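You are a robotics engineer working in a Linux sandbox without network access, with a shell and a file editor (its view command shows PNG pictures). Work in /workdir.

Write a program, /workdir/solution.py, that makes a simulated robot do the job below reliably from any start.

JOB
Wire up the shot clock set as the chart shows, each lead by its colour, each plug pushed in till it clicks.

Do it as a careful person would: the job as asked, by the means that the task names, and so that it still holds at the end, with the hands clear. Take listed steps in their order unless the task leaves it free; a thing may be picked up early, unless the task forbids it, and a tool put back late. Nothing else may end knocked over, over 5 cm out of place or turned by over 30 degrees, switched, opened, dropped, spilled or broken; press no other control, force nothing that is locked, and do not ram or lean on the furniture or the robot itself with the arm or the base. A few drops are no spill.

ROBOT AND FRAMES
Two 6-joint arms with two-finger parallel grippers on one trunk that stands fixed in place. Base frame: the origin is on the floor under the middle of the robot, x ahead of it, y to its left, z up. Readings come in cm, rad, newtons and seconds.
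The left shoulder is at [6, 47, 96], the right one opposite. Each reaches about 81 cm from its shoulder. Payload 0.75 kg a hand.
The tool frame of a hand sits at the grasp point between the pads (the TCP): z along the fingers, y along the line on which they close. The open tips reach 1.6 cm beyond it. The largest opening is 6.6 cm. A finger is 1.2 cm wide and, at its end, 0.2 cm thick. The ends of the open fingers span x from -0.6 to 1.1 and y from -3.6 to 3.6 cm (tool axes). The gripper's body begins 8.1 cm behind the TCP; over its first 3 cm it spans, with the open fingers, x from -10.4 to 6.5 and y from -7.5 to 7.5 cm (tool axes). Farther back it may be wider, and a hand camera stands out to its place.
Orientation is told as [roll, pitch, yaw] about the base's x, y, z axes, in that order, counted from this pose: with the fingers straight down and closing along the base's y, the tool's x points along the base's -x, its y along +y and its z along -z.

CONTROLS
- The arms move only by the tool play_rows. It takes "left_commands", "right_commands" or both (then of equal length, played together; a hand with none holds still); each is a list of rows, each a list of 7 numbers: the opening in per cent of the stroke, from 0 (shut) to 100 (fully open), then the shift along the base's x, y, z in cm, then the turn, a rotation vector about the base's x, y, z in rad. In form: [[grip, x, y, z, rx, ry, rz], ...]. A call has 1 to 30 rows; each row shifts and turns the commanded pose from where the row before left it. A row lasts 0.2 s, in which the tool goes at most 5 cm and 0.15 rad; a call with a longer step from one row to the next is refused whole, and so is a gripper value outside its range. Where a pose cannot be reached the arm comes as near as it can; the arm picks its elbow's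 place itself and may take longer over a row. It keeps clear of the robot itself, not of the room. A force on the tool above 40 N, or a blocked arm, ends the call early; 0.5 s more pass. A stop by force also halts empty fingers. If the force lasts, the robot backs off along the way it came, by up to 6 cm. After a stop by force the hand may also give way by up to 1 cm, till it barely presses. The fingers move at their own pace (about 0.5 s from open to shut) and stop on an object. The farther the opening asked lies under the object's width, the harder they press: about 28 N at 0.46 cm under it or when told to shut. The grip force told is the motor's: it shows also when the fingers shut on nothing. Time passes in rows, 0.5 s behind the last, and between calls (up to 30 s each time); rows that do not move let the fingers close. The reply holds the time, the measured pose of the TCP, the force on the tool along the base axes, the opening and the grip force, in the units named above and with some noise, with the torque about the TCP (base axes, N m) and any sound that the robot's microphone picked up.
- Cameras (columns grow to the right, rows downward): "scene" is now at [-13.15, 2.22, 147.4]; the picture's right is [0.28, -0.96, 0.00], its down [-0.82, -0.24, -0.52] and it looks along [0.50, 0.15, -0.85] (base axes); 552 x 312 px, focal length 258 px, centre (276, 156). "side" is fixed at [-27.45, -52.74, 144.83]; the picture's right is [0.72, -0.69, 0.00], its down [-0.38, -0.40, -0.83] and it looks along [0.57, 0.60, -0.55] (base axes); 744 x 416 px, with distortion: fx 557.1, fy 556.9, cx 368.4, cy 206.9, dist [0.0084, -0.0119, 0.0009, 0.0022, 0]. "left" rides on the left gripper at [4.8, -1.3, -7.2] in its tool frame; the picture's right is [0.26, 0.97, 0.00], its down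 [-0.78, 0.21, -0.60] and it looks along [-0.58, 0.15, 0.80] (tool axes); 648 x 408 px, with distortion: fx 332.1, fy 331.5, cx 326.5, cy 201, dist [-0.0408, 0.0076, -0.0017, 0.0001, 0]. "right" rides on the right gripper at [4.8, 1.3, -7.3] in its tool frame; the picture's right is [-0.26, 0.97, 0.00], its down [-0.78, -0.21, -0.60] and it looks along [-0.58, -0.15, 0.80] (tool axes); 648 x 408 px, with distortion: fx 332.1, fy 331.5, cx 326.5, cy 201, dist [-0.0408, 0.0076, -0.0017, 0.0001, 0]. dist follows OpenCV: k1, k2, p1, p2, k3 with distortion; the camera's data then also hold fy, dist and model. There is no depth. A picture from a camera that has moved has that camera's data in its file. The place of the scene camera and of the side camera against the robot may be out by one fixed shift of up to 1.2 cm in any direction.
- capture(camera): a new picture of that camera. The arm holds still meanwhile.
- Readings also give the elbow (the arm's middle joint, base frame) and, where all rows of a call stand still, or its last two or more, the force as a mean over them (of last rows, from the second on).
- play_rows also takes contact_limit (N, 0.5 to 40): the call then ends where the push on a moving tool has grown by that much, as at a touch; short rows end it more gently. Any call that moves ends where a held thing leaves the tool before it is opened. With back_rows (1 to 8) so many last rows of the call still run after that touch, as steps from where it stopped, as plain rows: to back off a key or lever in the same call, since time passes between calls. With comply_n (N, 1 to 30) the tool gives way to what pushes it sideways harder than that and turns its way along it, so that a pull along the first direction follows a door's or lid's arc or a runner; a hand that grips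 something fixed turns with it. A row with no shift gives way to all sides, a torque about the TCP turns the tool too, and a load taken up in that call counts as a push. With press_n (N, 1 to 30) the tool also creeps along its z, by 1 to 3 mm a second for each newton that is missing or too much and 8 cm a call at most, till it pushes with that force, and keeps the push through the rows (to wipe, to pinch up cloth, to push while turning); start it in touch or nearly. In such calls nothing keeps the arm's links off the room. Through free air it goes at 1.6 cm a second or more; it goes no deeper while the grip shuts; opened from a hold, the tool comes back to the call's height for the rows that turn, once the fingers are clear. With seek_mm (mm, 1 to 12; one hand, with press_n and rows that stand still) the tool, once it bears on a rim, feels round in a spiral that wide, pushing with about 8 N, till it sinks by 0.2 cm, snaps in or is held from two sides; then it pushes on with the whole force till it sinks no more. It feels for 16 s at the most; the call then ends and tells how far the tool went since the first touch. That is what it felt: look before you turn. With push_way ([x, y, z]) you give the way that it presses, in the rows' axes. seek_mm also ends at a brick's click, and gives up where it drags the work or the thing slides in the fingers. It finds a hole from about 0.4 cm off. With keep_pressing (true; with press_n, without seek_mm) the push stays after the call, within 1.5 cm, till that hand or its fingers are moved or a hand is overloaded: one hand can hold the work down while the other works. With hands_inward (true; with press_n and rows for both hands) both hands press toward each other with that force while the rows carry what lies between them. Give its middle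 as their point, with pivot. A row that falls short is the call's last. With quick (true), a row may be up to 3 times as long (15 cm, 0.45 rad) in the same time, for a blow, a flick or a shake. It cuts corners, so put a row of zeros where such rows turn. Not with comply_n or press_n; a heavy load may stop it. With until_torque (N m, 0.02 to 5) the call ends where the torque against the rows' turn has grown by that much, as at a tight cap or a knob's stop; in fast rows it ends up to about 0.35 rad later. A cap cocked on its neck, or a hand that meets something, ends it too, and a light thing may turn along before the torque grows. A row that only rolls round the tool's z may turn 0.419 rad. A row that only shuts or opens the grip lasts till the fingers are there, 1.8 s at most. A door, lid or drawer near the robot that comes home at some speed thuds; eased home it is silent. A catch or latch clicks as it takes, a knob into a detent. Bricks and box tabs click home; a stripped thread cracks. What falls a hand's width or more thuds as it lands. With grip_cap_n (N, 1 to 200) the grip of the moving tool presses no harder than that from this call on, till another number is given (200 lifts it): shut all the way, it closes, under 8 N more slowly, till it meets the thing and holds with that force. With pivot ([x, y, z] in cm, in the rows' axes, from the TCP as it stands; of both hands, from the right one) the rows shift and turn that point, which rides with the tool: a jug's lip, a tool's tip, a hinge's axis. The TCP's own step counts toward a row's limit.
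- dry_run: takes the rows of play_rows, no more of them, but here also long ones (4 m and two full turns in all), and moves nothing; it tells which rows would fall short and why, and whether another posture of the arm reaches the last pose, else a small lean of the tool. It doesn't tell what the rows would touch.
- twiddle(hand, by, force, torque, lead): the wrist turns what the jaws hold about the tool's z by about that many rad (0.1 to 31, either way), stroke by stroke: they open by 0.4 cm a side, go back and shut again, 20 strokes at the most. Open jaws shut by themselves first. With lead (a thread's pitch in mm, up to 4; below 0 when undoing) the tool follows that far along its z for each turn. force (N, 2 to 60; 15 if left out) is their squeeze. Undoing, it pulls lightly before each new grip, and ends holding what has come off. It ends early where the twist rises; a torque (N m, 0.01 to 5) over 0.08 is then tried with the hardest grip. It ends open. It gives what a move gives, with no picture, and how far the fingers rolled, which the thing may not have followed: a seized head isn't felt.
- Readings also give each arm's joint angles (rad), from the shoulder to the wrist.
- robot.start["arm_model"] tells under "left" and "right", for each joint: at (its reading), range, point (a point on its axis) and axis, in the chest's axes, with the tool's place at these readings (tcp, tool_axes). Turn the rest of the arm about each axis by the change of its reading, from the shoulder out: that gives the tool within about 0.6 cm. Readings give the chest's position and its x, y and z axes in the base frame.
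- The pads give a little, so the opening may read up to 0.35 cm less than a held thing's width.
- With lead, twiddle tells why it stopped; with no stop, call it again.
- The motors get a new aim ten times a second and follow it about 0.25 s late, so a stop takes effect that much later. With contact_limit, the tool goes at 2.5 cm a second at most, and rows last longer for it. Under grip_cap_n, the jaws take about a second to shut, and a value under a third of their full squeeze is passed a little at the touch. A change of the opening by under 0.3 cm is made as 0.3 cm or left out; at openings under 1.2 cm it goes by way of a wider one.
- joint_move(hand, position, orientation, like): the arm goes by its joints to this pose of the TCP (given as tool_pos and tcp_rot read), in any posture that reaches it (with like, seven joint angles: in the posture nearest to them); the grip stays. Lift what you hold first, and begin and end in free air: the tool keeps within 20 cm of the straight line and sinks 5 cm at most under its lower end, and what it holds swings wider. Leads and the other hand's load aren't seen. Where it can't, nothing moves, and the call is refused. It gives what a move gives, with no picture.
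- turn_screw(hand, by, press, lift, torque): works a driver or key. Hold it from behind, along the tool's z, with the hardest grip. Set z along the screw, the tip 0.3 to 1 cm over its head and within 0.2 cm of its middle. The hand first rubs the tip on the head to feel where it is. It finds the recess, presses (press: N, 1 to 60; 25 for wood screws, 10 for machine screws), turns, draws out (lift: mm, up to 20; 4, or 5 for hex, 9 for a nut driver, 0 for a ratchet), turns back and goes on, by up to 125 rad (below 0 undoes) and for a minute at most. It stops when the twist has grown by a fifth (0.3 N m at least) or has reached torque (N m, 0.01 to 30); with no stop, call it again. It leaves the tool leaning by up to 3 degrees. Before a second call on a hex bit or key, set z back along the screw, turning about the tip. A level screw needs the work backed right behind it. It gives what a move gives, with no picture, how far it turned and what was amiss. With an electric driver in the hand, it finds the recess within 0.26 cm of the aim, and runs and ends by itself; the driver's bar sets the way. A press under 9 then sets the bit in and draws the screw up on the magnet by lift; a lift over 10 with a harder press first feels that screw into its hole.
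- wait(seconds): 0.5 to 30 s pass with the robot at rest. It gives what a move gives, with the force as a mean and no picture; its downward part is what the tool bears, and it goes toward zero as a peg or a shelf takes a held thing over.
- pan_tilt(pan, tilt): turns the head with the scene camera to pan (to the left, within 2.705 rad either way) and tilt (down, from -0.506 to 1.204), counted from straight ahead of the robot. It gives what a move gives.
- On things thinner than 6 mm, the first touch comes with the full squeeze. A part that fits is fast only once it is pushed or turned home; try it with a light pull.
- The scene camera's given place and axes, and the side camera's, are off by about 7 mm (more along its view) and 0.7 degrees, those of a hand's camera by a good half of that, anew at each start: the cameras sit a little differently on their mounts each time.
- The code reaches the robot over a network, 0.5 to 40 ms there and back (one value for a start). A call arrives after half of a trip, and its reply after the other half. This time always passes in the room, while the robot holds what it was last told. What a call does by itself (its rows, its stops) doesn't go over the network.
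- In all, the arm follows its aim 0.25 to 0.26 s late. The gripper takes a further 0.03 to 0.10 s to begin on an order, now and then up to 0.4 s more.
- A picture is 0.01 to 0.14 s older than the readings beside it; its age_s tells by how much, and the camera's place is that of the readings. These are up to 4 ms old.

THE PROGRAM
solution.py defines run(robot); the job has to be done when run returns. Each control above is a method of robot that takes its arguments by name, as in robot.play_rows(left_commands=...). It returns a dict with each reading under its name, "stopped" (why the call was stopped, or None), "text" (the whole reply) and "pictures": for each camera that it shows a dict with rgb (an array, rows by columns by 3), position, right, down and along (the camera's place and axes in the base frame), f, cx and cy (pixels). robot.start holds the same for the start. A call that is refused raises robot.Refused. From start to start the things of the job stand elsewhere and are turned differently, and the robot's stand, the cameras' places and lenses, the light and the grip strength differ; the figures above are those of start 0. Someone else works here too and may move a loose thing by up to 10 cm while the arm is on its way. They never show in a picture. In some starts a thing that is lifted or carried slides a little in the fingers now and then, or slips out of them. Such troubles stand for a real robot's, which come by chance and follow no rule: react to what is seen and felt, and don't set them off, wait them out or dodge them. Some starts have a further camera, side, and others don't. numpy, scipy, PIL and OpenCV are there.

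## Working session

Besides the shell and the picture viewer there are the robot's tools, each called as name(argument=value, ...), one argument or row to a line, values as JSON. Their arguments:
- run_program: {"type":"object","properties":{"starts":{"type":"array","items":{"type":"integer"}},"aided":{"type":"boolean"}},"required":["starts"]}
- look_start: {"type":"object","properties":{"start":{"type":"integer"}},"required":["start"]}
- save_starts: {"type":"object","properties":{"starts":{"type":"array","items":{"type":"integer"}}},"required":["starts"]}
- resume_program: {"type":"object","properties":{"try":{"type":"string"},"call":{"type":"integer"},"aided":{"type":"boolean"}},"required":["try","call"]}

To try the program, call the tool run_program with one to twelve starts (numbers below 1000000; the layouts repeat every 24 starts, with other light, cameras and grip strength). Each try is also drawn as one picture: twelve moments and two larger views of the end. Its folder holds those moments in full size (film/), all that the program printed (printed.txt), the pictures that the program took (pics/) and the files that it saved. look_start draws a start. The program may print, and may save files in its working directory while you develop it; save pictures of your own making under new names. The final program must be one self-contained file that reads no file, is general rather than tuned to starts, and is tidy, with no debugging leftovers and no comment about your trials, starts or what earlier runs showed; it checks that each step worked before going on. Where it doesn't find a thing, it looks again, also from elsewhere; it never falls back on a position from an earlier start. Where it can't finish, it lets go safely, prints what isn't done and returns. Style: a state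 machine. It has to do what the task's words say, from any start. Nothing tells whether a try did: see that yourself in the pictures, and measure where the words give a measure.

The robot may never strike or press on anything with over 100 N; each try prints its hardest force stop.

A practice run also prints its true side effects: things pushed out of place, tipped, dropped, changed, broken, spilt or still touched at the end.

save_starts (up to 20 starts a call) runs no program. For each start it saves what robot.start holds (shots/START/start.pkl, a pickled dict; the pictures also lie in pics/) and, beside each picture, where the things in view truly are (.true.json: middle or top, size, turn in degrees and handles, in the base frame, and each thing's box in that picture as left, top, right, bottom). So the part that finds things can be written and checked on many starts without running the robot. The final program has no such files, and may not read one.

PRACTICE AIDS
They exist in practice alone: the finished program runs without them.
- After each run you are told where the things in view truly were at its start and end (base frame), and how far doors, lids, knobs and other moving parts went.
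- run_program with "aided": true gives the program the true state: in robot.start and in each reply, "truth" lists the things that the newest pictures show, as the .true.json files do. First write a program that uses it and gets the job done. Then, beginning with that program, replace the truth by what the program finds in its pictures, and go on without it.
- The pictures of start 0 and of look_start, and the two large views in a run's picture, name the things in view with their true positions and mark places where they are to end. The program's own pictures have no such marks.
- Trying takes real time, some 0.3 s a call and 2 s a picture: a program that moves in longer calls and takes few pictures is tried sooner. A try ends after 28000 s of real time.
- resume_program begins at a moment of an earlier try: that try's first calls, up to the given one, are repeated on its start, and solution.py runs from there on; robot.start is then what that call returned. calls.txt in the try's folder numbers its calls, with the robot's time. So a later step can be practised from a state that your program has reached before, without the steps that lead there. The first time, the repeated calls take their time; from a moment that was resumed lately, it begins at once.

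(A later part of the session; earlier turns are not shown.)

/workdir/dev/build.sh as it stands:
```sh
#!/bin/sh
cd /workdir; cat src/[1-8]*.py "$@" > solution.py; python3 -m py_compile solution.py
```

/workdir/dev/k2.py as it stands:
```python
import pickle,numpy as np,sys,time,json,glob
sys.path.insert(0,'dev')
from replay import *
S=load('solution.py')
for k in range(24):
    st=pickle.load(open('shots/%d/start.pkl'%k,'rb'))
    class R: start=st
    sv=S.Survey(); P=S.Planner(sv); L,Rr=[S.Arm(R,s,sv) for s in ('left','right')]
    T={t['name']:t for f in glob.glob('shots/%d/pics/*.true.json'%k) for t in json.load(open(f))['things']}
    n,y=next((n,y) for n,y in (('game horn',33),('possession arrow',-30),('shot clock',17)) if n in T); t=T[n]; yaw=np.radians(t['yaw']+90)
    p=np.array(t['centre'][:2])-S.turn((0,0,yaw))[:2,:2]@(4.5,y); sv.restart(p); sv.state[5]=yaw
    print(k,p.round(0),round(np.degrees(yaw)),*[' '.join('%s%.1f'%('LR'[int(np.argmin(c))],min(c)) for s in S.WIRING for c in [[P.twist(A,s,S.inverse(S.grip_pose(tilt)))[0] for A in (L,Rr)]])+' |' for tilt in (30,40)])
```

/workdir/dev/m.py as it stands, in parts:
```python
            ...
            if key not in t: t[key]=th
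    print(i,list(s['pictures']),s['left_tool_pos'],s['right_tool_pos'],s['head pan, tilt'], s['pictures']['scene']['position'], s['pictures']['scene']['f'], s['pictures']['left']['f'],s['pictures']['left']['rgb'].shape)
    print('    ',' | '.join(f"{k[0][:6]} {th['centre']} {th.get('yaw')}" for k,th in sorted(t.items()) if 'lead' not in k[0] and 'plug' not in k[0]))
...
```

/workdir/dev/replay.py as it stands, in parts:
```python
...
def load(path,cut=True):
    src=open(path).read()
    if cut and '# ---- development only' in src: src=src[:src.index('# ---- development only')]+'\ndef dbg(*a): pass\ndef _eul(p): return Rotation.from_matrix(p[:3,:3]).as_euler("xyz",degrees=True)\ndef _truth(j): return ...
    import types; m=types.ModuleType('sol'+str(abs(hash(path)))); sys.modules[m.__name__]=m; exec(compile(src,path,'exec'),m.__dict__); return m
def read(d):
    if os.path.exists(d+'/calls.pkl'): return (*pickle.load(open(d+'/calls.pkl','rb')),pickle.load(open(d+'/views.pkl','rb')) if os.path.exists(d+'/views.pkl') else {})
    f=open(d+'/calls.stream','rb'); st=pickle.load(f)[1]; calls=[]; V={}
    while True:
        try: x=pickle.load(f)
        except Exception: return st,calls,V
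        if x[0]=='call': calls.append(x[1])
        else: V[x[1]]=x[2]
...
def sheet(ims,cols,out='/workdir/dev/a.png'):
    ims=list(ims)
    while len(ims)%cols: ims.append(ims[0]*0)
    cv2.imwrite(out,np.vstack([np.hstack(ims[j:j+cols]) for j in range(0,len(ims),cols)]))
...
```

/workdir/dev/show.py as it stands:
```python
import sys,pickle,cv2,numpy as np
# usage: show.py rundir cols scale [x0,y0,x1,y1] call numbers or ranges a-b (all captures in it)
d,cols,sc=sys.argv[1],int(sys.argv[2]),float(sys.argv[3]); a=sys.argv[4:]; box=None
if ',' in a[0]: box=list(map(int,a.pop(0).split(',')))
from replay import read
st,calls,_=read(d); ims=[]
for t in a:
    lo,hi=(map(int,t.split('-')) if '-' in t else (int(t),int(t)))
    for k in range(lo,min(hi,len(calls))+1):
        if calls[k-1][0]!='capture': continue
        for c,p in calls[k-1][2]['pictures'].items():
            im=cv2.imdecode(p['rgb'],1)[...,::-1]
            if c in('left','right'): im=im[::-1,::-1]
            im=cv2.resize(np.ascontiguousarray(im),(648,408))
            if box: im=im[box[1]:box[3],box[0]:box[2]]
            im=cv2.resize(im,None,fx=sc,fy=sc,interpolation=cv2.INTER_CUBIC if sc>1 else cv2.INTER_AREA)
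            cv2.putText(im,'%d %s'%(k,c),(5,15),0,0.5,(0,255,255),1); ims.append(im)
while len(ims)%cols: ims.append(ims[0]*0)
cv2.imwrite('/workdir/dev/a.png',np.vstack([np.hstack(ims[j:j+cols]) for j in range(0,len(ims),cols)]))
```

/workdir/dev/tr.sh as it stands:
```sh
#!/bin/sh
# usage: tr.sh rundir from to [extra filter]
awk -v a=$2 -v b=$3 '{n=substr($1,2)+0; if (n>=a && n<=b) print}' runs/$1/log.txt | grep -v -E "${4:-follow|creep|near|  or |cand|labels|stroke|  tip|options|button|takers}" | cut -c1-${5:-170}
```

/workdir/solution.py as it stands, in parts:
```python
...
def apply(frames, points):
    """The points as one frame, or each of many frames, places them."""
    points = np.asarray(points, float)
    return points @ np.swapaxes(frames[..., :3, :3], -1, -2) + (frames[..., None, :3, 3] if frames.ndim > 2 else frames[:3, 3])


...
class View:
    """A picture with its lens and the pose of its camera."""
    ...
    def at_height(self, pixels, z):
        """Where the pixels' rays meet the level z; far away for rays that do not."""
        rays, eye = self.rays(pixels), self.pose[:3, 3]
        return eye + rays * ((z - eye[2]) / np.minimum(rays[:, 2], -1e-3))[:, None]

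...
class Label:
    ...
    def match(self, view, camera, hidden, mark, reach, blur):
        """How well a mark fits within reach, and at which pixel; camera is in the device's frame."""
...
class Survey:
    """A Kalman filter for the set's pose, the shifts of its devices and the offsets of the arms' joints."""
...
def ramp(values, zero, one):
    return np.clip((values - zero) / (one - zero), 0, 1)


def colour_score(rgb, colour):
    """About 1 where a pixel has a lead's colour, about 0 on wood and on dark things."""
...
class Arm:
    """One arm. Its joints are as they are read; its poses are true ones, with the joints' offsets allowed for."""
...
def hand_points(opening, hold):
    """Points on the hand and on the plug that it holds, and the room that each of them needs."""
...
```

```bash
cd /workdir && sh dev/build.sh dev/debug.py && python3 dev/k2.py 2>&1 | cut -c1-120; grep -E "labels" runs/027_start63/log.txt | tail -1 | cut -c1-330
```

```text
0 [45.  4.] 3 R0.3 R0.6 R0.4 L0.4 L0.3 L1.5 L0.5 | R0.3 R0.7 R0.5 L0.4 L0.3 L1.9 L0.5 |
1 [51. -1.] -2 R0.3 R0.6 R0.5 L1.4 L0.5 L1.2 L0.4 | R0.4 R0.7 R0.5 L1.3 L0.5 L0.9 L0.5 |
2 [52.  2.] -3 R0.4 R0.5 R0.8 L1.1 L0.5 L1.7 L0.6 | R0.4 R0.6 R0.7 L1.1 L0.4 L1.1 L0.6 |
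3 [51.  6.] 2 R0.6 R0.5 R1.2 L0.6 L0.3 L1.8 L0.6 | R0.6 R0.6 R1.1 L0.6 L0.4 L1.2 L0.6 |
4 [52.  5.] -1 R0.5 R0.5 R1.1 L0.8 L0.4 L1.9 L0.7 | R0.5 R0.6 R1.0 L0.7 L0.4 L1.1 L0.7 |
5 [54. -0.] 1 R0.5 R0.8 R0.7 Linf L0.6 L0.9 L0.4 | R0.5 R0.8 R0.7 L1.8 L0.6 L0.9 L0.5 |
6 [47.  4.] 1 R0.3 R0.6 R0.6 L0.5 L0.3 L1.6 L0.6 | R0.3 R0.6 R0.5 L0.5 L0.3 L1.6 L0.5 |
7 [50.  7.] 3 R0.6 R0.5 R1.2 L0.4 L0.3 L1.9 L0.7 | R0.6 R0.6 R1.1 L0.5 L0.4 L1.5 L0.6 |
8 [48.  3.] 1 R0.3 R0.6 R0.5 L0.7 L0.3 L1.4 L0.5 | R0.4 R0.6 R0.6 L0.7 L0.3 L1.2 L0.5 |
9 [51.  4.] -2 R0.3 R0.5 R0.8 L0.7 L0.4 L1.9 L0.7 | R0.4 R0.6 R0.8 L0.7 L0.4 L1.1 L0.6 |
10 [55. -0.] -2 R0.5 R0.6 R0.9 Linf L0.7 L1.3 L0.5 | R0.5 R0.7 R0.8 L1.9 L0.7 L1.0 L0.6 |
11 [49.  3.] -2 R0.3 R0.5 R0.6 L0.7 L0.3 L1.8 L0.7 | R0.3 R0.5 R0.6 L0.6 L0.4 L1.1 L0.6 |
12 [44.  6.] 2 R0.3 R0.5 R0.5 L0.3 L0.3 L2.0 L0.7 | R0.3 R0.5 R0.6 L0.3 L0.4 L2.5 L0.7 |
13 [52.  2.] 1 R0.4 R0.6 R0.7 L1.2 L0.3 L1.2 L0.4 | R0.4 R0.7 R0.7 L1.1 L0.4 L0.9 L0.5 |
14 [49.  0.] 1 R0.3 R0.7 R0.4 L1.0 L0.3 L1.1 L0.4 | R0.4 R0.7 R0.5 L1.0 L0.3 L0.9 L0.5 |
15 [53. -1.] -1 R0.4 R0.7 R0.6 L1.8 L0.5 L1.1 L0.4 | R0.4 R0.8 R0.6 L1.6 L0.6 L0.9 L0.5 |
16 [52. -1.] -2 R0.4 R0.6 R0.5 L1.6 L0.5 L1.2 L0.4 | R0.4 R0.7 R0.5 L1.4 L0.5 L0.9 L0.5 |
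17 [50.  3.] 0 R0.3 R0.6 R0.6 L0.9 L0.3 L1.4 L0.5 | R0.4 R0.6 R0.6 L0.8 L0.4 L1.0 L0.6 |
18 [49.  3.] -1 R0.3 R0.5 R0.6 L0.7 L0.3 L1.6 L0.6 | R0.4 R0.6 R0.6 L0.7 L0.4 L1.1 L0.6 |
19 [51.  1.] -2 R0.3 R0.6 R0.6 L1.1 L0.5 L1.5 L0.5 | R0.4 R0.6 R0.6 L1.0 L0.4 L1.0 L0.6 |
20 [52.  2.] -2 R0.4 R0.5 R0.9 L1.1 L0.4 L1.7 L0.6 | R0.4 R0.6 R0.8 L1.0 L0.4 L1.1 L0.6 |
21 [49. -4.] 0 R0.4 R0.9 R0.3 R1.1 L0.4 L0.9 L0.3 | R0.4 R1.0 R0.4 R1.1 L0.5 L0.7 L0.4 |
22 [52.  6.] 1 R0.7 R0.5 R1.3 L0.7 L0.4 L1.8 L0.7 | R0.6 R0.6 R1.1 L0.7 L0.4 L1.1 L0.6 |
23 [52.  0.] -2 R0.3 R0.6 R0.7 L1.4 L0.4 L1.4 L0.5 | R0.4 R0.7 R0.6 L1.2 L0.5 L1.0 L0.6 |
#316     labels {'clock INPUT': 6, 'console ARROW': 6, 'console DATA': 4} [53.16 -1.12  0.07] [-0.02 -0.07 -1.61] [-0.1  0.1 -0.2  1.4 -1.2 -1.6] [-0.    0.    0.   -0.    0.16  0.04  0.21 -0.03]
```

```bash
cd /workdir && python3 - <<'EOF'
import cv2,numpy as np
a=cv2.imread('start0/pics/000_scene.png'); b=cv2.imread('start0/pics/000_side.png')
import pickle
st=pickle.load(open('shots/0/start.pkl','rb'))
a=st['pictures']['scene']['rgb'][...,::-1]; b=st['pictures']['side']['rgb'][...,::-1]
g=lambda im:(255*(im/255.)**0.6).astype(np.uint8)
cv2.imwrite('dev/a.png',np.vstack([cv2.resize(g(a),(1104,624)),cv2.resize(g(b),(1104,617))]))
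EOF
sh dev/tr.sh 027_start48 470 620 "follow|creep|near|  or |labels|stroke|  tip|button|takers" 150 | grep -v "RECOVER\|CHOOSE" | head -40
```

```text
#470 SEARCH clock HORN left
#472       cand 1.51 0 0.99 [23.45 38.28 73.59] [ 0.87  1.83 67.04]
#472     options ('left', 3.53, [30.0, 24.0, 24.0, -1.9, 3.0], True)
#472 SCOUT clock HORN left
#474 GRASP clock HORN left
#476       cand 1.61 0 0.8 [23.7  37.58 74.27] [-26.62   4.31  72.59]
#476       cand 1.56 1 0.71 [23.71 37.54 74.28] [-16.31   5.04  73.59]
#476       cand 1.47 2 0.77 [23.8  37.16 74.51] [ 8.42  9.36 78.56]
#476       cand 1.6 3 0.84 [23.72 37.59 74.27] [-24.15   3.14  71.25]
#476     replan 3.0 [30.0, 24.0, 12.0, -1.9, 3.0] True
#478       cand 1.63 0 0.85 [23.38 38.4  73.8 ] [ 1.24  0.96 68.06]
#478       cand 1.61 1 0.68 [23.73 37.15 74.62] [ 0.64  5.41 73.43]
#478       cand 1.38 2 0.71 [23.77 36.97 74.72] [-0.86  7.96 75.52]
#478       cand 1.6 3 0.85 [23.41 38.31 73.86] [ 0.4   1.   68.13]
#478     replan inf [30.0, 0.0, 0.0, -1.9, 3.0] False
#478 SETBACK there is no room to grip the plug
#479 SEARCH clock HORN left
#481       cand 1.56 0 0.98 [23.46 38.29 73.53] [-3.33  2.91 66.44]
#481     options ('left', 3.53, [30.0, 24.0, 24.0, -1.9, 3.0], True)
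#481 SCOUT clock HORN left
#483 GRASP clock HORN left
#485       cand 1.61 0 0.68 [23.72 37.48 74.35] [11.07  5.7  74.26]
#485       cand 1.59 1 0.72 [23.9  36.97 74.69] [ 4.63  5.7  74.29]
#485       cand 1.47 2 0.73 [23.81 37.1  74.58] [ 6.92 10.56 79.58]
#485       cand 1.6 3 0.7 [23.81 37.3  74.49] [ 9.07  4.   72.1 ]
#485     replan 2.59 [30.0, 24.0, 0.0, -1.9, 3.0] True
#487       cand 1.69 0 0.86 [23.39 38.36 73.82] [-2.4   1.09 67.97]
#487       cand 1.68 1 0.85 [23.44 38.09 74.03] [-5.92  2.45 69.  ]
#487       cand 1.47 2 0.88 [23.44 37.95 74.1 ] [-7.23  4.21 70.19]
#487       cand 1.66 3 0.87 [23.4  38.32 73.85] [-2.69  1.05 67.85]
#487     replan inf [30.0, 0.0, 0.0, -1.9, 3.0] False
#487 SETBACK there is no room to grip the plug
#488 SEARCH clock HORN left
#490       cand 1.52 0 1.0 [23.46 38.23 73.61] [-1.85  2.74 66.42]
#490     options ('left', 3.53, [30.0, 24.0, 24.0, -1.9, 3.0], True)
#490 SCOUT clock HORN left
#492 GRASP clock HORN left
#494       cand 1.62 0 0.73 [23.78 37.35 74.45] [ 8.91  5.88 73.87]
#494       cand 1.6 1 0.72 [23.77 37.53 74.33] [-15.15   4.7   72.08]
#494       cand 1.46 2 0.77 [23.82 37.12 74.58] [ 6.74  9.84 78.45]
```

View /workdir/dev/a.png

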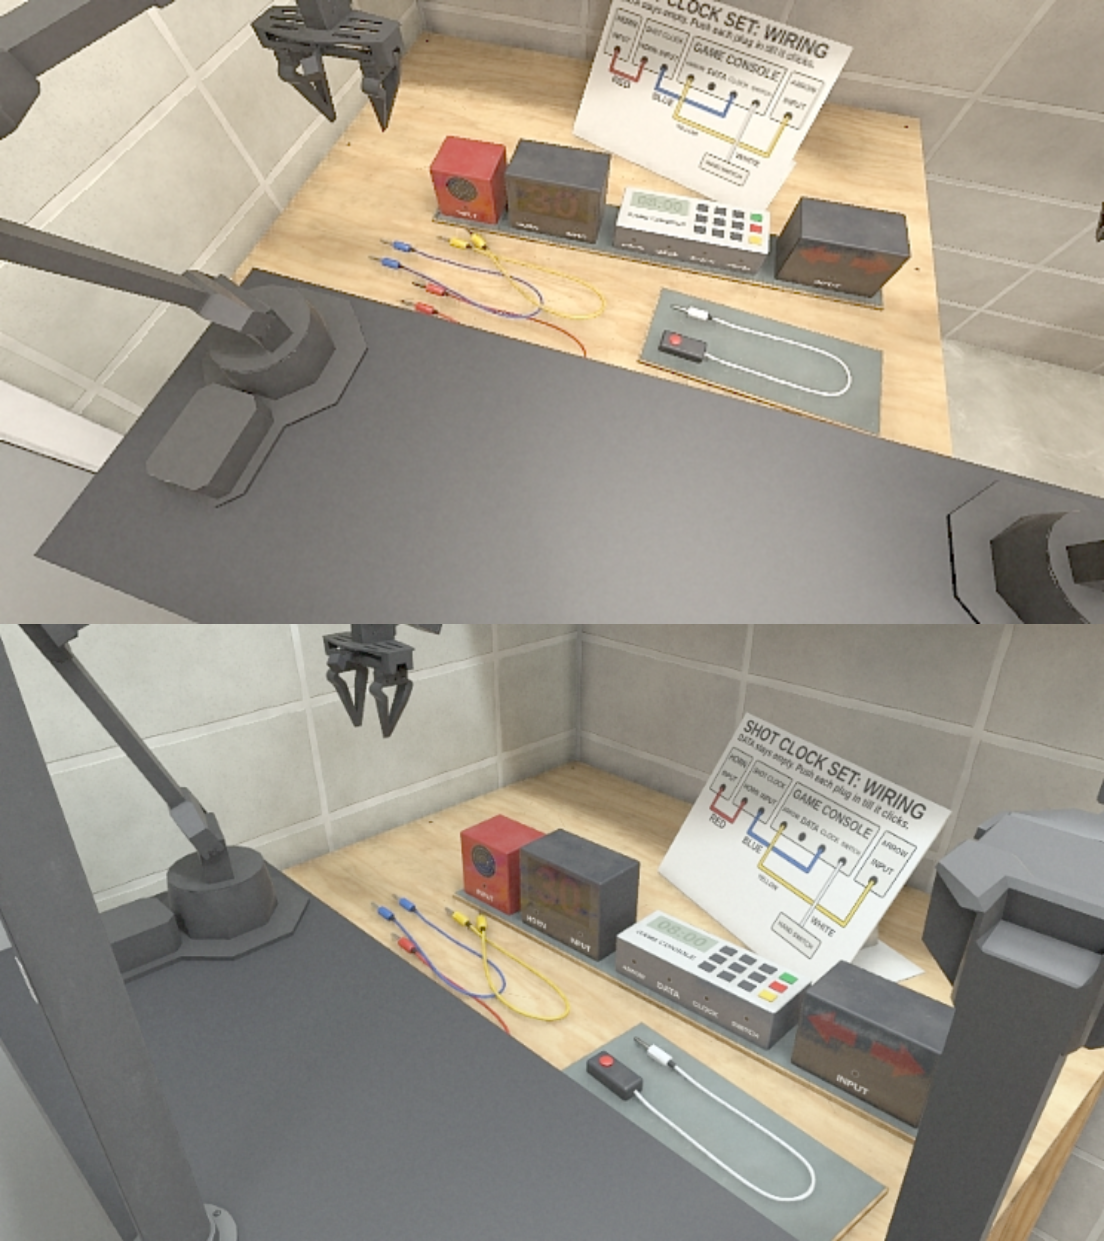

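```bash
cd /workdir && python3 - <<'EOF'
import sys; sys.path.insert(0,'dev'); from replay import *
S=load('solution.py')
st=pickle.load(open('shots/0/start.pkl','rb'))
A,B=S.View(st['pictures']['scene']),S.View(st['pictures']['side'])
for z in (84,86,88,89,90,91,92):
    pa=np.array([(253,268),(585,357),(950,455)])/2-0.25; pb=(np.array([(281,869),(566,1072),(790,1238)])-(0,624))*744/1104
    print(z,A.at_height(pa,z)[:,:2].round(1).tolist(),B.at_height(pb,z)[:,:2].round(1).tolist())
print(st['arm_model']['left'])
EOF
```

```text
84 [[18.7, 59.0], [18.4, 6.8], [18.0, -39.7]] [[18.4, 53.1], [18.6, -7.5], [18.1, -35.0]]
86 [[17.7, 57.2], [17.4, 6.7], [17.0, -38.4]] [[16.9, 49.6], [17.0, -9.0], [16.6, -35.6]]
88 [[16.7, 55.4], [16.4, 6.5], [16.0, -37.0]] [[15.4, 46.1], [15.5, -10.4], [15.1, -36.1]]
89 [[16.2, 54.5], [15.9, 6.5], [15.5, -36.4]] [[14.7, 44.4], [14.8, -11.2], [14.3, -36.4]]
90 [[15.7, 53.6], [15.4, 6.4], [15.0, -35.7]] [[13.9, 42.6], [14.0, -11.9], [13.6, -36.7]]
91 [[15.2, 52.7], [14.9, 6.3], [14.6, -35.1]] [[13.1, 40.9], [13.3, -12.7], [12.8, -37.0]]
92 [[14.7, 51.8], [14.4, 6.2], [14.1, -34.4]] [[12.4, 39.2], [12.5, -13.4], [12.1, -37.3]]
{'at': [0.31974, -0.40108, 0.0, 1.89979, 0.00244, 1.65562, 0.31922], 'range': [[-3.05433, 3.05433], [-1.81514, 1.22173], [0.0, 0.0], [0.03491, 3.10669], [-3.05433, 3.05433], [-1.8326, 2.19911], [-3.05433, 3.05433]], 'point': [[6.0, 47.0, -4.8], [6.0, 47.0, 0.0], [6.0, 47.0, 0.0], [0.09, 48.96, 29.94], [19.02, 42.69, 31.38], [28.49, 39.55, 32.1], [28.36, 39.57, 21.63]], 'axis': [[0.0, 0.0, -1.0], [0.3143, 0.9493, 0.0], [0.0, 0.0, 0.0], [0.3143, 0.9493, 0.0], [-0.9469, 0.3135, -0.0719], [0.3145, 0.9493, -0.0025], [0.013, -0.0016, 0.9999]], 'slides': [False, False, False, False, False, False, False], 'tcp': [28.24, 39.59, 12.13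], 'tool_axes': [[-0.9999, -0.0001, 0.0122], [0.0, 1.0, 0.0016], [-0.0122, 0.0016, -0.9999]]}
```

```bash
cd /workdir && for r in 59 60 62 52; do echo == $r; grep -n -B5 "SETBACK" runs/027_start$r/log.txt | grep -v -E "cand|near|options|button| or " | cut -d- -f2- | cut -c1-150; done
```

```text
== 59
#112     replan 1.85 [30.0, 0.0, 0.0, -1.9, 2.3] True
#113     follow right 3 [ 74.  32. 103. -50.  23.  77.] miss [ 0.99  0.59 -1.94] [-0.96  3.77 -2.3  -2.23 -1.46  1.66]
248:#113 SETBACK the right arm fell short
-
#293     follow left 3 [ 53.  55.  62. -18.  88. 140.] miss [0.16 0.07 0.49] [-0.15 -1.08  0.98 -0.18 -0.69  0.1 ]
#294     creep left [-0.02 -0.05  0.17] [-0.02 -0.59  0.64  0.15 -0.61  0.2 ]
#295     plug [39.46 15.88 73.86] [ 2.64  0.5  92.16]
#296     creep left [ 0.07 -0.15 -0.2 ] [ 0.05  0.64 -0.84 -0.02  0.3  -0.02]
#297     creep left [-0.17  0.17 -0.59] [ 0.12  0.85 -0.19 -0.19  0.22 -0.14]
594:#297 SETBACK something is in the way of the fingers
== 60
#288     plug [19.71 35.23 73.88] [  3.12   1.02 100.1 ]
#289     creep left [ 0.08 -0.14 -0.07] [-0.01  0.25 -0.33  0.21  0.09  0.03]
#290     creep left [-0.09 -0.02  0.01] [-0.08 -0.08  0.17  0.37 -0.09 -0.2 ]
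#291     creep left [-0.21  0.08 -0.15] [ 0.15 -0.04  0.59  0.12 -0.76 -0.07]
#292     creep left [-0.41  0.18 -0.4 ] [ 0.26  1.    0.17  0.13 -0.21 -0.06]
559:#292 SETBACK something is in the way of the fingers
-
#303     plug [19.72 35.25 73.91] [  2.64   1.12 100.22]
#304     creep left [-0.13  0.12 -0.07] [-0.35  0.06  0.31  0.39 -0.22 -0.31]
#305     creep left [-0.06  0.08 -0.05] [-0.19 -0.07  0.3   0.16 -0.33 -0.21]
#306     creep left [-0.15  0.1  -0.12] [-0.03  0.03  0.43  0.14 -0.53 -0.22]
#307     creep left [-0.35  0.2  -0.4 ] [ 0.29  0.9   0.25 -0.09 -0.43  0.17]
585:#307 SETBACK something is in the way of the fingers
-
#320     creep left [-0.   -0.05 -0.04] [ 0.04  0.04 -0.01  0.12 -0.09  0.14]
#321     creep left [ 0.05 -0.03 -0.1 ] [ 0.05  0.24 -0.16 -0.05 -0.05  0.12]
#322     creep left [-0.21  0.09 -0.33] [ 0.23  0.53  0.27  0.01 -0.65 -0.15]
#323     closed 1.34
#324 STOPPED stopped in row 3 (left hand): the held thing left the tool; the commanded pose is now the measured one
613:#324 SETBACK the left arm was stopped: stopped in row 3 (left hand): the held thing left the tool; the commanded pose is now the measured one
== 62
#314     plug [22.25 28.14 73.79] [-9.6  -0.56 72.38]
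#315     creep left [ 0.03  0.01 -0.06] [ 0.06  0.31 -0.28 -0.17  0.27 -0.06]
#316     creep left [ 0.05 -0.01  0.01] [ 0.    0.21 -0.31 -0.1   0.4  -0.06]
#317     creep left [-0.12  0.01 -0.15] [-0.01 -0.    0.34  0.28 -0.6  -0.05]
#318     creep left [-0.29  0.17 -0.43] [ 0.14  0.69  0.25  0.17 -0.45 -0.06]
613:#318 SETBACK something is in the way of the fingers
== 52
```

```bash
cd /workdir && python3 dev/seat.py runs/027_start59 runs/027_start60 2>&1 | cut -c1-220
```

```text
runs/027_start59
  #47 DOCK console SWITCH right miss 0 | 3:1.4 3:2.0 2:2.1 2:2.2 4:2.3 5:2.4 5:2.7 4:2.8 5:3.0 6:3.2 SNAP 5:3.4 4:3.4 | dev ('53.9', '-3.2', '-92.0') -> ('54.1', '-3.3', '-91.0') | 3.07
  #136 DOCK arrow INPUT right miss 2 | 3:1.2 3:1.4 4:1.7 4:1.9 4:2.1 4:2.2 5:2.3 6:2.3 8:2.4 8:2.6 8:2.9 7:3.1 SNAP 7:3.3 6:3.4 | dev ('53.1', '-26.7', '-92.0') -> ('53.5', '-26.8', '-91.0') | 3.07
  #252 DOCK console CLOCK right miss 0 | 3:1.4 3:2.0 2:2.1 3:2.2 4:2.3 5:2.4 6:2.6 6:3.0 5:3.1 SNAP 5:3.3 4:3.3 | dev ('54.3', '-3.3', '-91.0') -> ('54.4', '-3.2', '-91.0') | 3.
  #320 DOCK console ARROW left miss 0 | 3:1.2 3:1.8 2:2.0 2:2.0 4:2.1 5:2.5 4:2.5 5:2.6 3:2.8 4:2.9 4:3.1 4:3.3 4:3.5 4:3.6 5:4.0 SNAP 3:4.1 3:4.2 | dev ('54.4', '-3.2', '-91.0') -> ('55.3', '-3.5', '-95.0') | 2.97
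  #387 DOCK clock INPUT left miss 0 | 3:1.3 3:1.6 4:1.9 4:2.1 4:2.2 5:2.3 6:2.4 7:2.5 7:2.7 7:2.8 8:3.0 8:3.2 SNAP 8:3.4 7:3.5 | dev ('55.0', '20.2', '-91.0') -> ('55.3', '20.2', '-91.0') | 3.05
  #441 DOCK horn INPUT left miss 0 | 3:1.2 3:1.5 4:1.8 4:2.0 4:2.1 5:2.2 5:2.4 6:2.9 6:3.1 6:3.2 6:3.3 7:3.5 SNAP 7:3.7 6:3.8 | dev ('55.6', '36.2', '-91.0') -> ('55.9', '36.2', '-92.0') | 3.02
  #496 DOCK clock HORN left miss 0 | 3:1.2 3:1.5 4:1.7 4:2.1 3:2.2 3:2.3 4:2.4 6:2.2 7:2.3 8:2.5 8:2.7 8:2.9 8:3.0 9:3.2 SNAP 8:3.5 8:3.6 | dev ('55.5', '20.2', '-91.0') -> ('55.8', '20.2', '-92.0') | 3.07
runs/027_start60
  #47 DOCK console SWITCH right miss 0 | 3:1.2 3:1.5 3:1.9 4:2.0 4:2.1 5:2.2 7:2.3 7:2.6 7:2.8 7:3.0 SNAP 7:3.1 6:3.2 | dev ('49.2', '-0.1', '-88.0') -> ('49.4', '-0.1', '-88.0') | 2.99
  #126 DOCK arrow INPUT right miss 0 | 3:1.1 3:1.5 3:1.9 3:2.0 4:2.1 5:2.2 6:2.4 6:2.4 7:2.6 7:2.8 7:3.0 7:3.2 SNAP 7:3.3 7:3.4 | dev ('49.9', '-23.6', '-88.0') -> ('50.2', '-23.6', '-88.0') | 3.01
  #182 DOCK console CLOCK left miss 0 | 3:1.2 3:1.4 4:1.7 4:1.8 5:1.9 6:2.1 7:2.3 6:2.5 6:2.7 6:2.9 SNAP 6:3.1 5:3.3 | dev ('49.5', '-0.1', '-87.0') -> ('49.8', '-0.2', '-86.0') | 3.06
  #241 DOCK console ARROW left miss 0 | 3:1.3 3:1.5 4:1.9 4:2.0 5:2.1 6:2.5 4:2.6 5:2.8 6:2.9 6:3.1 7:3.5 4:3.7 4:3.9 5:4.0 6:3.6 SNAP 6:3.7 6:3.8 | dev ('49.8', '-0.2', '-86.0') -> ('50.5', '-0.2', '-89.0') | 3.02
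  #348 DOCK clock INPUT left miss 0 | 3:1.1 3:1.2 4:1.5 5:1.7 6:1.9 6:2.0 7:2.1 8:2.0 8:2.3 7:2.4 8:2.6 8:2.8 8:2.9 SNAP 9:3.2 7:3.3 | dev ('48.7', '23.3', '-88.0') -> ('49.1', '23.3', '-86.0') | 3.05
  #454 DOCK horn INPUT left miss 2 | 3:0.9 3:1.2 3:1.4 4:1.6 6:1.9 6:2.0 7:2.1 8:2.4 8:2.5 9:2.6 9:2.8 10:3.0 9:3.2 SNAP 10:3.4 9:3.5 | dev ('48.3', '39.3', '-88.0') -> ('48.8', '39.3', '-88.0') | 3.03
  #547 DOCK clock HORN left miss 0 | 3:1.4 3:1.6 4:1.8 5:2.0 5:2.1 6:2.2 6:2.4 7:2.9 6:3.0 6:3.2 7:3.4 SNAP 7:3.5 7:3.6 | dev ('49.4', '23.4', '-87.0') -> ('49.6', '23.4', '-87.0') | 3.04
```

```bash
cd /workdir && python3 - <<'EOF'
import sys; sys.path.insert(0,'dev'); from replay import *
st,c,_=read('runs/027_start59')
for k in (111,113,114,115):
    e=c[k-1][2]; print(k,c[k-1][0],len(c[k-1][1].get('right_commands',[])),e.get('right_tool_pos'),e.get('right_force'),e.get('text','')[:330].replace('\n',' | '))
EOF
sh dev/tr.sh 027_start59 105 135 "near|  or |labels|stroke|  tip|button|takers|cand" 150; python3 dev/show.py runs/027_start59 3 0.7 107-125
```

```text
111 play_rows 13 [24.82, 0.39, 81.09] [-2.4, -7.5, 4.9] time_s: 210.0 | left_tool_pos: [29.99, 46.97, 104.69] | left_tcp_rot: [-0.019, -0.015, -0.007] | left_force: [7.2, 0.7, 3.2] | left_torque: [-0.11, 0.31, -0.03] | left_gripper_width: 6.6 | left_grip_force: 0.1 | left_joint angles: [-0.014, -0.403, 0.0, 2.016, 0.019, 1.513, -0.024] | left_elbow: [-0.3, 46.9, 125.88] | right_tool_pos: [24.82, 0.39,
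113 play_rows 3 [25.47, 0.72, 79.92] [-2.3, -8.1, 5.2] time_s: 211.7 | left_tool_pos: [29.99, 46.97, 104.69] | left_tcp_rot: [-0.019, -0.015, -0.007] | left_force: [8.0, -1.0, 4.3] | left_torque: [-0.1, 0.34, -0.02] | left_gripper_width: 6.6 | left_grip_force: 0.1 | left_joint angles: [-0.014, -0.403, 0.0, 2.016, 0.019, 1.513, -0.024] | left_elbow: [-0.3, 46.9, 125.88] | right_tool_pos: [25.47, 0.72,
114 play_rows 2 [25.47, 0.74, 79.92] [-1.4, -2.1, 0.5] time_s: 212.6 | left_tool_pos: [29.99, 46.97, 104.69] | left_tcp_rot: [-0.019, -0.015, -0.007] | left_force: [8.3, -0.4, 3.9] | left_torque: [-0.16, 0.34, 0.01] | left_gripper_width: 6.6 | left_grip_force: 0.0 | left_joint angles: [-0.014, -0.403, 0.0, 2.016, 0.019, 1.513, -0.024] | left_elbow: [-0.3, 46.9, 125.88] | right_tool_pos: [25.47, 0.74,
115 play_rows 7 [22.99, -1.09, 84.87] [3.0, 10.1, -7.5] time_s: 214.5 | left_tool_pos: [29.99, 46.97, 104.69] | left_tcp_rot: [-0.019, -0.015, -0.007] | left_force: [7.5, 0.1, 4.0] | left_torque: [-0.1, 0.31, -0.01] | left_gripper_width: 6.6 | left_grip_force: 0.0 | left_joint angles: [-0.014, -0.403, 0.0, 2.016, 0.019, 1.513, -0.024] | left_elbow: [-0.3, 46.9, 125.88] | right_tool_pos: [22.99, -1.09,
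#105     follow left 4 [ 75.  41.  81. -32.  58.  95.] miss [ 0.23 -0.29  0.34] [-0.15  0.01 -0.72 -0.02  0.17 -0.06]
#105 CHOOSE arrow INPUT left
#105 SEARCH arrow INPUT left
#106     follow left 13 [47. 40. 57. 33. 92. 43.] miss [-0.52  0.01 -0.47] [ 0.55  0.53 -0.06 -0.34  0.73  0.63]
#107     options ('left', 6.08, [15.0, -12.0, 0.0, -1.9, 2.3], False) ('right', 1.96, [30.0, 0.0, 0.0, -1.9, 2.3], True)
#107 SCOUT arrow INPUT left
#108     follow left 20 [ -1. -23. 116.   1.  87.  -1.] miss [ 0.02  0.04 -0.68] [ 0.8   0.72  0.74 -1.11 -0.5   1.26]
#109     follow right 15 [ 42.  12. 123. -37.  25.  66.] miss [-0.14 -0.56 -0.74] [-0.35  0.67  0.83 -1.44 -0.59  1.78]
#110 GRASP arrow INPUT right
#111     follow right 13 [ 75.  30. 105. -48.  24.  76.] miss [ 0.25 -0.2  -0.14] [-0.27  0.2  -0.15  0.27  0.43  0.13]
#112     replan 1.85 [30.0, 0.0, 0.0, -1.9, 2.3] True
#113     follow right 3 [ 74.  32. 103. -50.  23.  77.] miss [ 0.99  0.59 -1.94] [-0.96  3.77 -2.3  -2.23 -1.46  1.66]
#113 SETBACK the right arm fell short
#113 RECOVER arrow INPUT right
#115     follow right 4 [ 77.  23. 108. -44.  28.  72.] miss [0.2  0.05 0.29] [-0.08 -0.31  0.1  -0.95 -0.14  0.98]
#115 CHOOSE arrow INPUT right
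#115 SEARCH arrow INPUT right
#116     follow right 14 [53. 37. 63. 25. 84. 46.] miss [-0.33  0.1   0.34] [ 0.02 -0.24  0.1   0.98  0.34 -1.58]
#117     options ('left', 7.17, [0.0, -12.0, 0.0, -1.5, 2.3], False) ('right', 3.08, [30.0, 0.0, 0.0, -1.1, 2.3], True)
#117 SCOUT arrow INPUT right
#118     follow right 13 [ 41.  12. 124. -38.  25.  67.] miss [ 0.04  0.21 -0.13] [ 0.32  0.37 -0.13 -0.85 -0.23  0.95]
#119 GRASP arrow INPUT right
#120     follow right 13 [ 75.  32. 103. -50.  25.  79.] miss [ 0.09 -0.01  0.07] [-0.12  0.02 -0.35  0.94  0.44 -0.54]
#121     replan 3.29 [30.0, 0.0, 0.0, -1.1, 2.3] True
#122     follow right 3 [ 73.  37. 100. -50.  22.  76.] miss [0.05 0.02 0.1 ] [-0.02 -0.03 -0.25  0.55  0.36 -1.03]
#123     creep right [ 0.12 -0.05 -0.  ] [-0.07  0.02  0.06 -0.55  0.    0.61]
#124     plug [31.73  1.48 73.88] [ 9.05 -0.63 33.42]
#125     creep right [-0.15  0.11 -0.03] [ 0.35  0.09  0.13 -1.46 -0.05  1.84]
#126     creep right [-0.12 -0.07 -0.13] [ 0.08  0.09 -0.01  0.56  0.2  -0.07]
#127     creep right [0.11 0.03 0.08] [-0.03 -0.02 -0.09 -0.33  0.12  0.32]
#128     creep right [0.06 0.13 0.08] [ 0.01  0.05 -0.26 -0.01  0.08 -0.07]
#129     closed 1.35
#130     follow right 4 [ 74.  31. 103. -45.  25.  72.] miss [0.16 0.25 0.32] [ 0.09 -0.12 -0.24 -1.19  0.02  1.14]
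#131     hold [ 2.4  -0.07  0.08] [ 7.65 -1.36 -0.74] 1.35
#131 CARRY arrow INPUT right
#131     twist 0.84 -21.0
#132     follow right 12 [ 53.  27. 119. -58.  42.  90.] miss [-0.12 -0.08 -0.35] [-0.09  0.54 -0.23  0.71  0.03 -0.46]
#133     hold [ 2.46 -0.01  0.16] [ 6.62 -2.5  -0.05] 1.35
#134     follow right 4 [ 48.  22. 124. -59.  29.  93.] miss [-0.1  -0.08 -0.26] [-0.09  0.33 -0.    0.37 -0.13 -0.06]
#135     follow right 5 [ 55.  33. 110. -54.  55.  83.] miss [ 0.04 -0.24 -0.15] [-0.16  0.35 -0.03 -0.18  0.27  0.05]
```

View /workdir/dev/a.png

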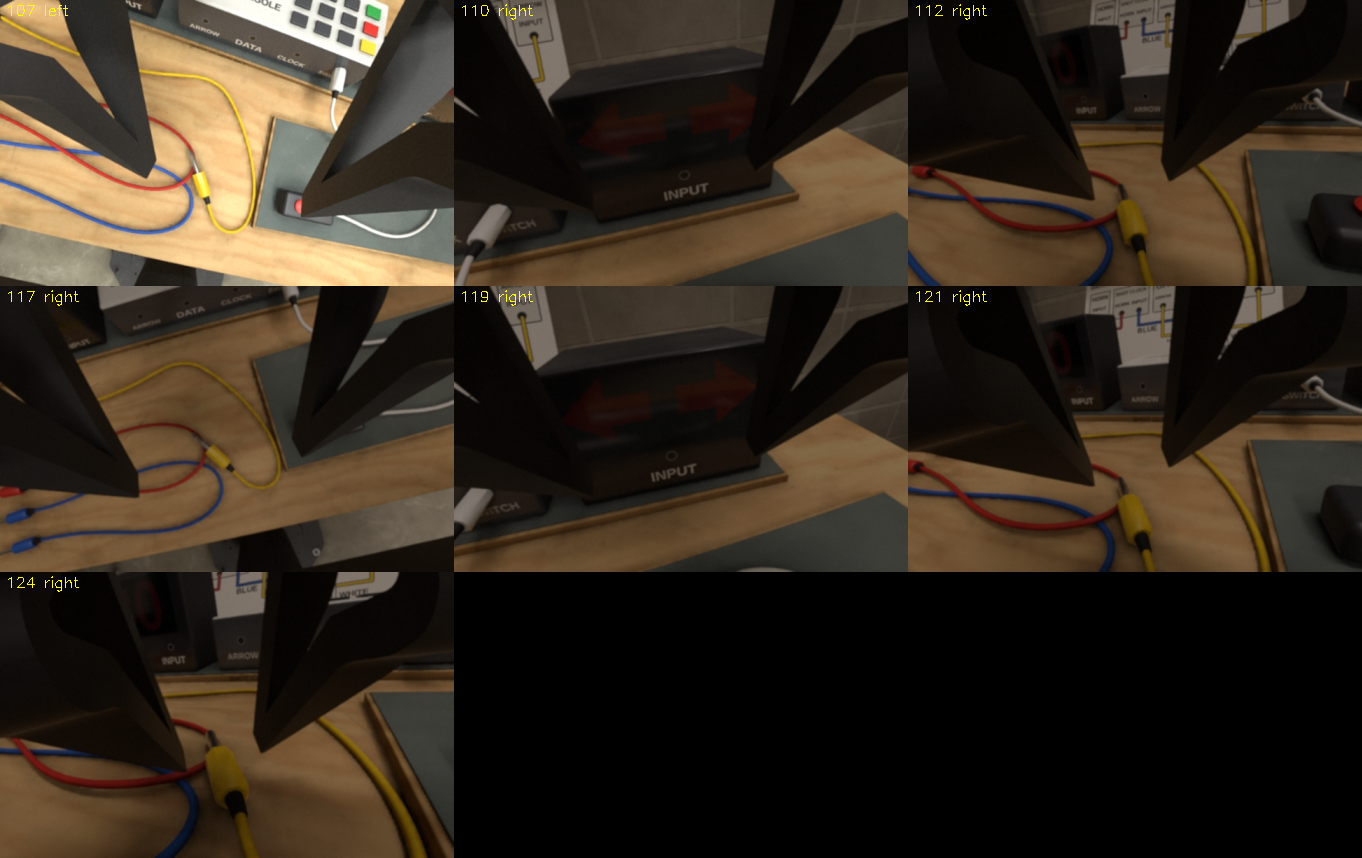

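```bash
cd /workdir && python3 - <<'EOF'
import sys; sys.path.insert(0,'dev'); from replay import *
import glob,collections,re
st,c,_=read('runs/027_start59')
print(c[112][2]['text'][600:]); print([k for k in c[112][2]])
S=load('solution.py')
class R: start=st
sv=S.Survey(); A=S.Arm(R,'right',sv)
for k in (111,113,122,128):
    A.read(c[k-1][2]); T=A.tool; pts,_=S.hand_points(2.3,None); P=S.apply(T,pts)
    d=np.linalg.norm(np.maximum(P[:,[0,2]]-(18,84.5),0),axis=1)+np.minimum(np.max(P[:,[0,2]]-(18,84.5),axis=1),0)
    print(k,d.min().round(2),pts[d.argmin()],P[d.argmin()])
cnt=collections.Counter()
for d in ['runs/027_start%d'%k for k in (48,52,59,60)]+['runs/026_start%d'%k for k in (29,30)]:
    for i,x in enumerate(read(d)[1]):
        for l in x[2].get('text','').split('\n'):
            if not re.match(r'(time_s|left_|right_|chest|head|heard)',l) and x[0]=='play_rows': cnt[re.sub(r'[\d.]+','N',l)[:200]]+=1
print(*cnt.most_common(12),sep='\n')
EOF
```

```text
t of reach, approached as far as the arm can: row 1 (row 1: the arm would meet the robot's body; short by 0.3 cm and 0.0 rad)
right joints allow a turn about the tool's z of: [1.222, -0.524]
chest position: [-0.01, 0.01, 96.01]
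chest axes: [[1.0, 0.0, 0.0], [0.0, 1.0, 0.0], [0.0, 0.0, 1.0]]
head pan, tilt: [0.099, 0.852]
['stopped', 'text', 'time_s', 'left_tool_pos', 'left_tcp_rot', 'left_force', 'left_torque', 'left_gripper_width', 'left_grip_force', 'left_joint angles', 'left_elbow', 'right_tool_pos', 'right_tcp_rot', 'right_force', 'right_torque', 'right_gripper_width', 'right_grip_force', 'right_joint angles', 'right_elbow', 'right hand out of reach, approached as far as the arm can', "right joints allow a turn about the tool's z of", 'chest position', 'chest axes', 'head pan, tilt', 'truth', 'pictures']
111 -0.9 [ 6.6  2.8 -7.3] [15.77 -3.66 83.6 ]
113 -1.58 [ 6.6  2.8 -7.3] [16.42 -3.34 82.43]
122 -1.31 [ 3.3  7.5 -8. ] [16.69  2.82 82.94]
128 -0.9 [  3.3   7.5 -10.3] [17.1   2.91 82.04]
("left joints allow a turn about the tool's z of: [N, -N]", 1797)
("right joints allow a turn about the tool's z of: [N, -N]", 1340)
('stops so far: N, the hardest at N N', 392)
("right joints allow a turn about the tool's z of: [N, N]", 3)
("right hand out of reach, approached as far as the arm can: row N (row N: the arm would meet the robot's body; short by N cm and N rad)", 1)
('stopped in row N (left hand): the held thing left the tool; the commanded pose is now the measured one', 1)
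('stopped in row N (left hand): the force on the tool passed its limit at N N (the readings are from after the stop); the commanded pose is now the measured one', 1)
```

```bash
cd /workdir && cat > dev/y1.py <<'EOF'
import sys,glob; sys.path.insert(0,'dev'); from replay import *
S=load('solution.py'); ramp=S.ramp
def new(rgb):
    red,green,blue=np.moveaxis(cv2.GaussianBlur(rgb,(0,0),0.7),-1,0)
    depth=(np.minimum(green,red)-blue)/(green+10)
    return np.maximum(ramp(depth,0.41,0.6)*ramp(green/(red+1),0.55,0.7), ramp(depth,0.24,0.34)*ramp((green-blue)/(np.abs(red-blue)+1),0.76,0.86))
rows=[]
files=[f for d in sorted(glob.glob('runs/02[5-7]*')) for f in sorted(glob.glob(d+'/pics/*_[lr]*.png'))[1:40:4]]+sorted(glob.glob('shots/*/pics/*_[lr]*.png'))
for f in files:
    rgb=cv2.imread(f)[...,::-1].astype(np.float32); a=S.colour_score(rgb,'yellow'); b=new(rgb)
    near=cv2.dilate((a>0.5).astype(np.uint8),np.ones((15,15),np.uint8))>0
    rows.append((((b>0.3)&~near).mean(),((b>0.5)&(a<0.5)&near).sum(),f))
rows.sort(reverse=True); print(len(rows)); print(*rows[:12],sep='\n')
ims=[]
for r in rows[:6]:
    im=cv2.imread(r[2]); b=new(im[...,::-1].astype(np.float32)); ims+=[cv2.resize(im,(324,204)),cv2.resize(np.dstack([b*255]*3).astype(np.uint8),(324,204))]
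for n in ('135_left','180_left'):
    im=cv2.imread('runs/027_start58/pics/%s.png'%n); b=new(im[...,::-1].astype(np.float32)); ims+=[cv2.resize(im,(324,204)),cv2.resize(np.dstack([b*255]*3).astype(np.uint8),(324,204))]
sheet(ims,4)
EOF
python3 dev/y1.py
```

```text
247
(np.float64(0.010034646574679255), np.int64(293), 'runs/027_start61/pics/000_right.png')
(np.float64(0.008983145727426773), np.int64(27), 'shots/26/pics/000_right.png')
(np.float64(0.008983145727426773), np.int64(27), 'runs/026_start26/pics/000_right.png')
(np.float64(0.008604908012587752), np.int64(10), 'shots/3/pics/000_right.png')
(np.float64(0.007458847736625514), np.int64(0), 'runs/026_start26/pics/048_right.png')
(np.float64(0.0023602033405954975), np.int64(340), 'runs/027_start58/pics/015_left.png')
(np.float64(0.001955488985717744), np.int64(86), 'shots/5/pics/000_right.png')
(np.float64(0.0014978213507625272), np.int64(0), 'shots/12/pics/000_right.png')
(np.float64(0.0008661643669813604), np.int64(142), 'runs/027_start58/pics/000_right.png')
(np.float64(0.0008510348583877996), np.int64(60), 'runs/026_start30/pics/1057_left.png')
(np.float64(0.0007299987896393125), np.int64(9), 'runs/027_start51/pics/026_right.png')
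(np.float64(0.0006770455095618495), np.int64(0), 'runs/027_start63/pics/111_left.png')
```

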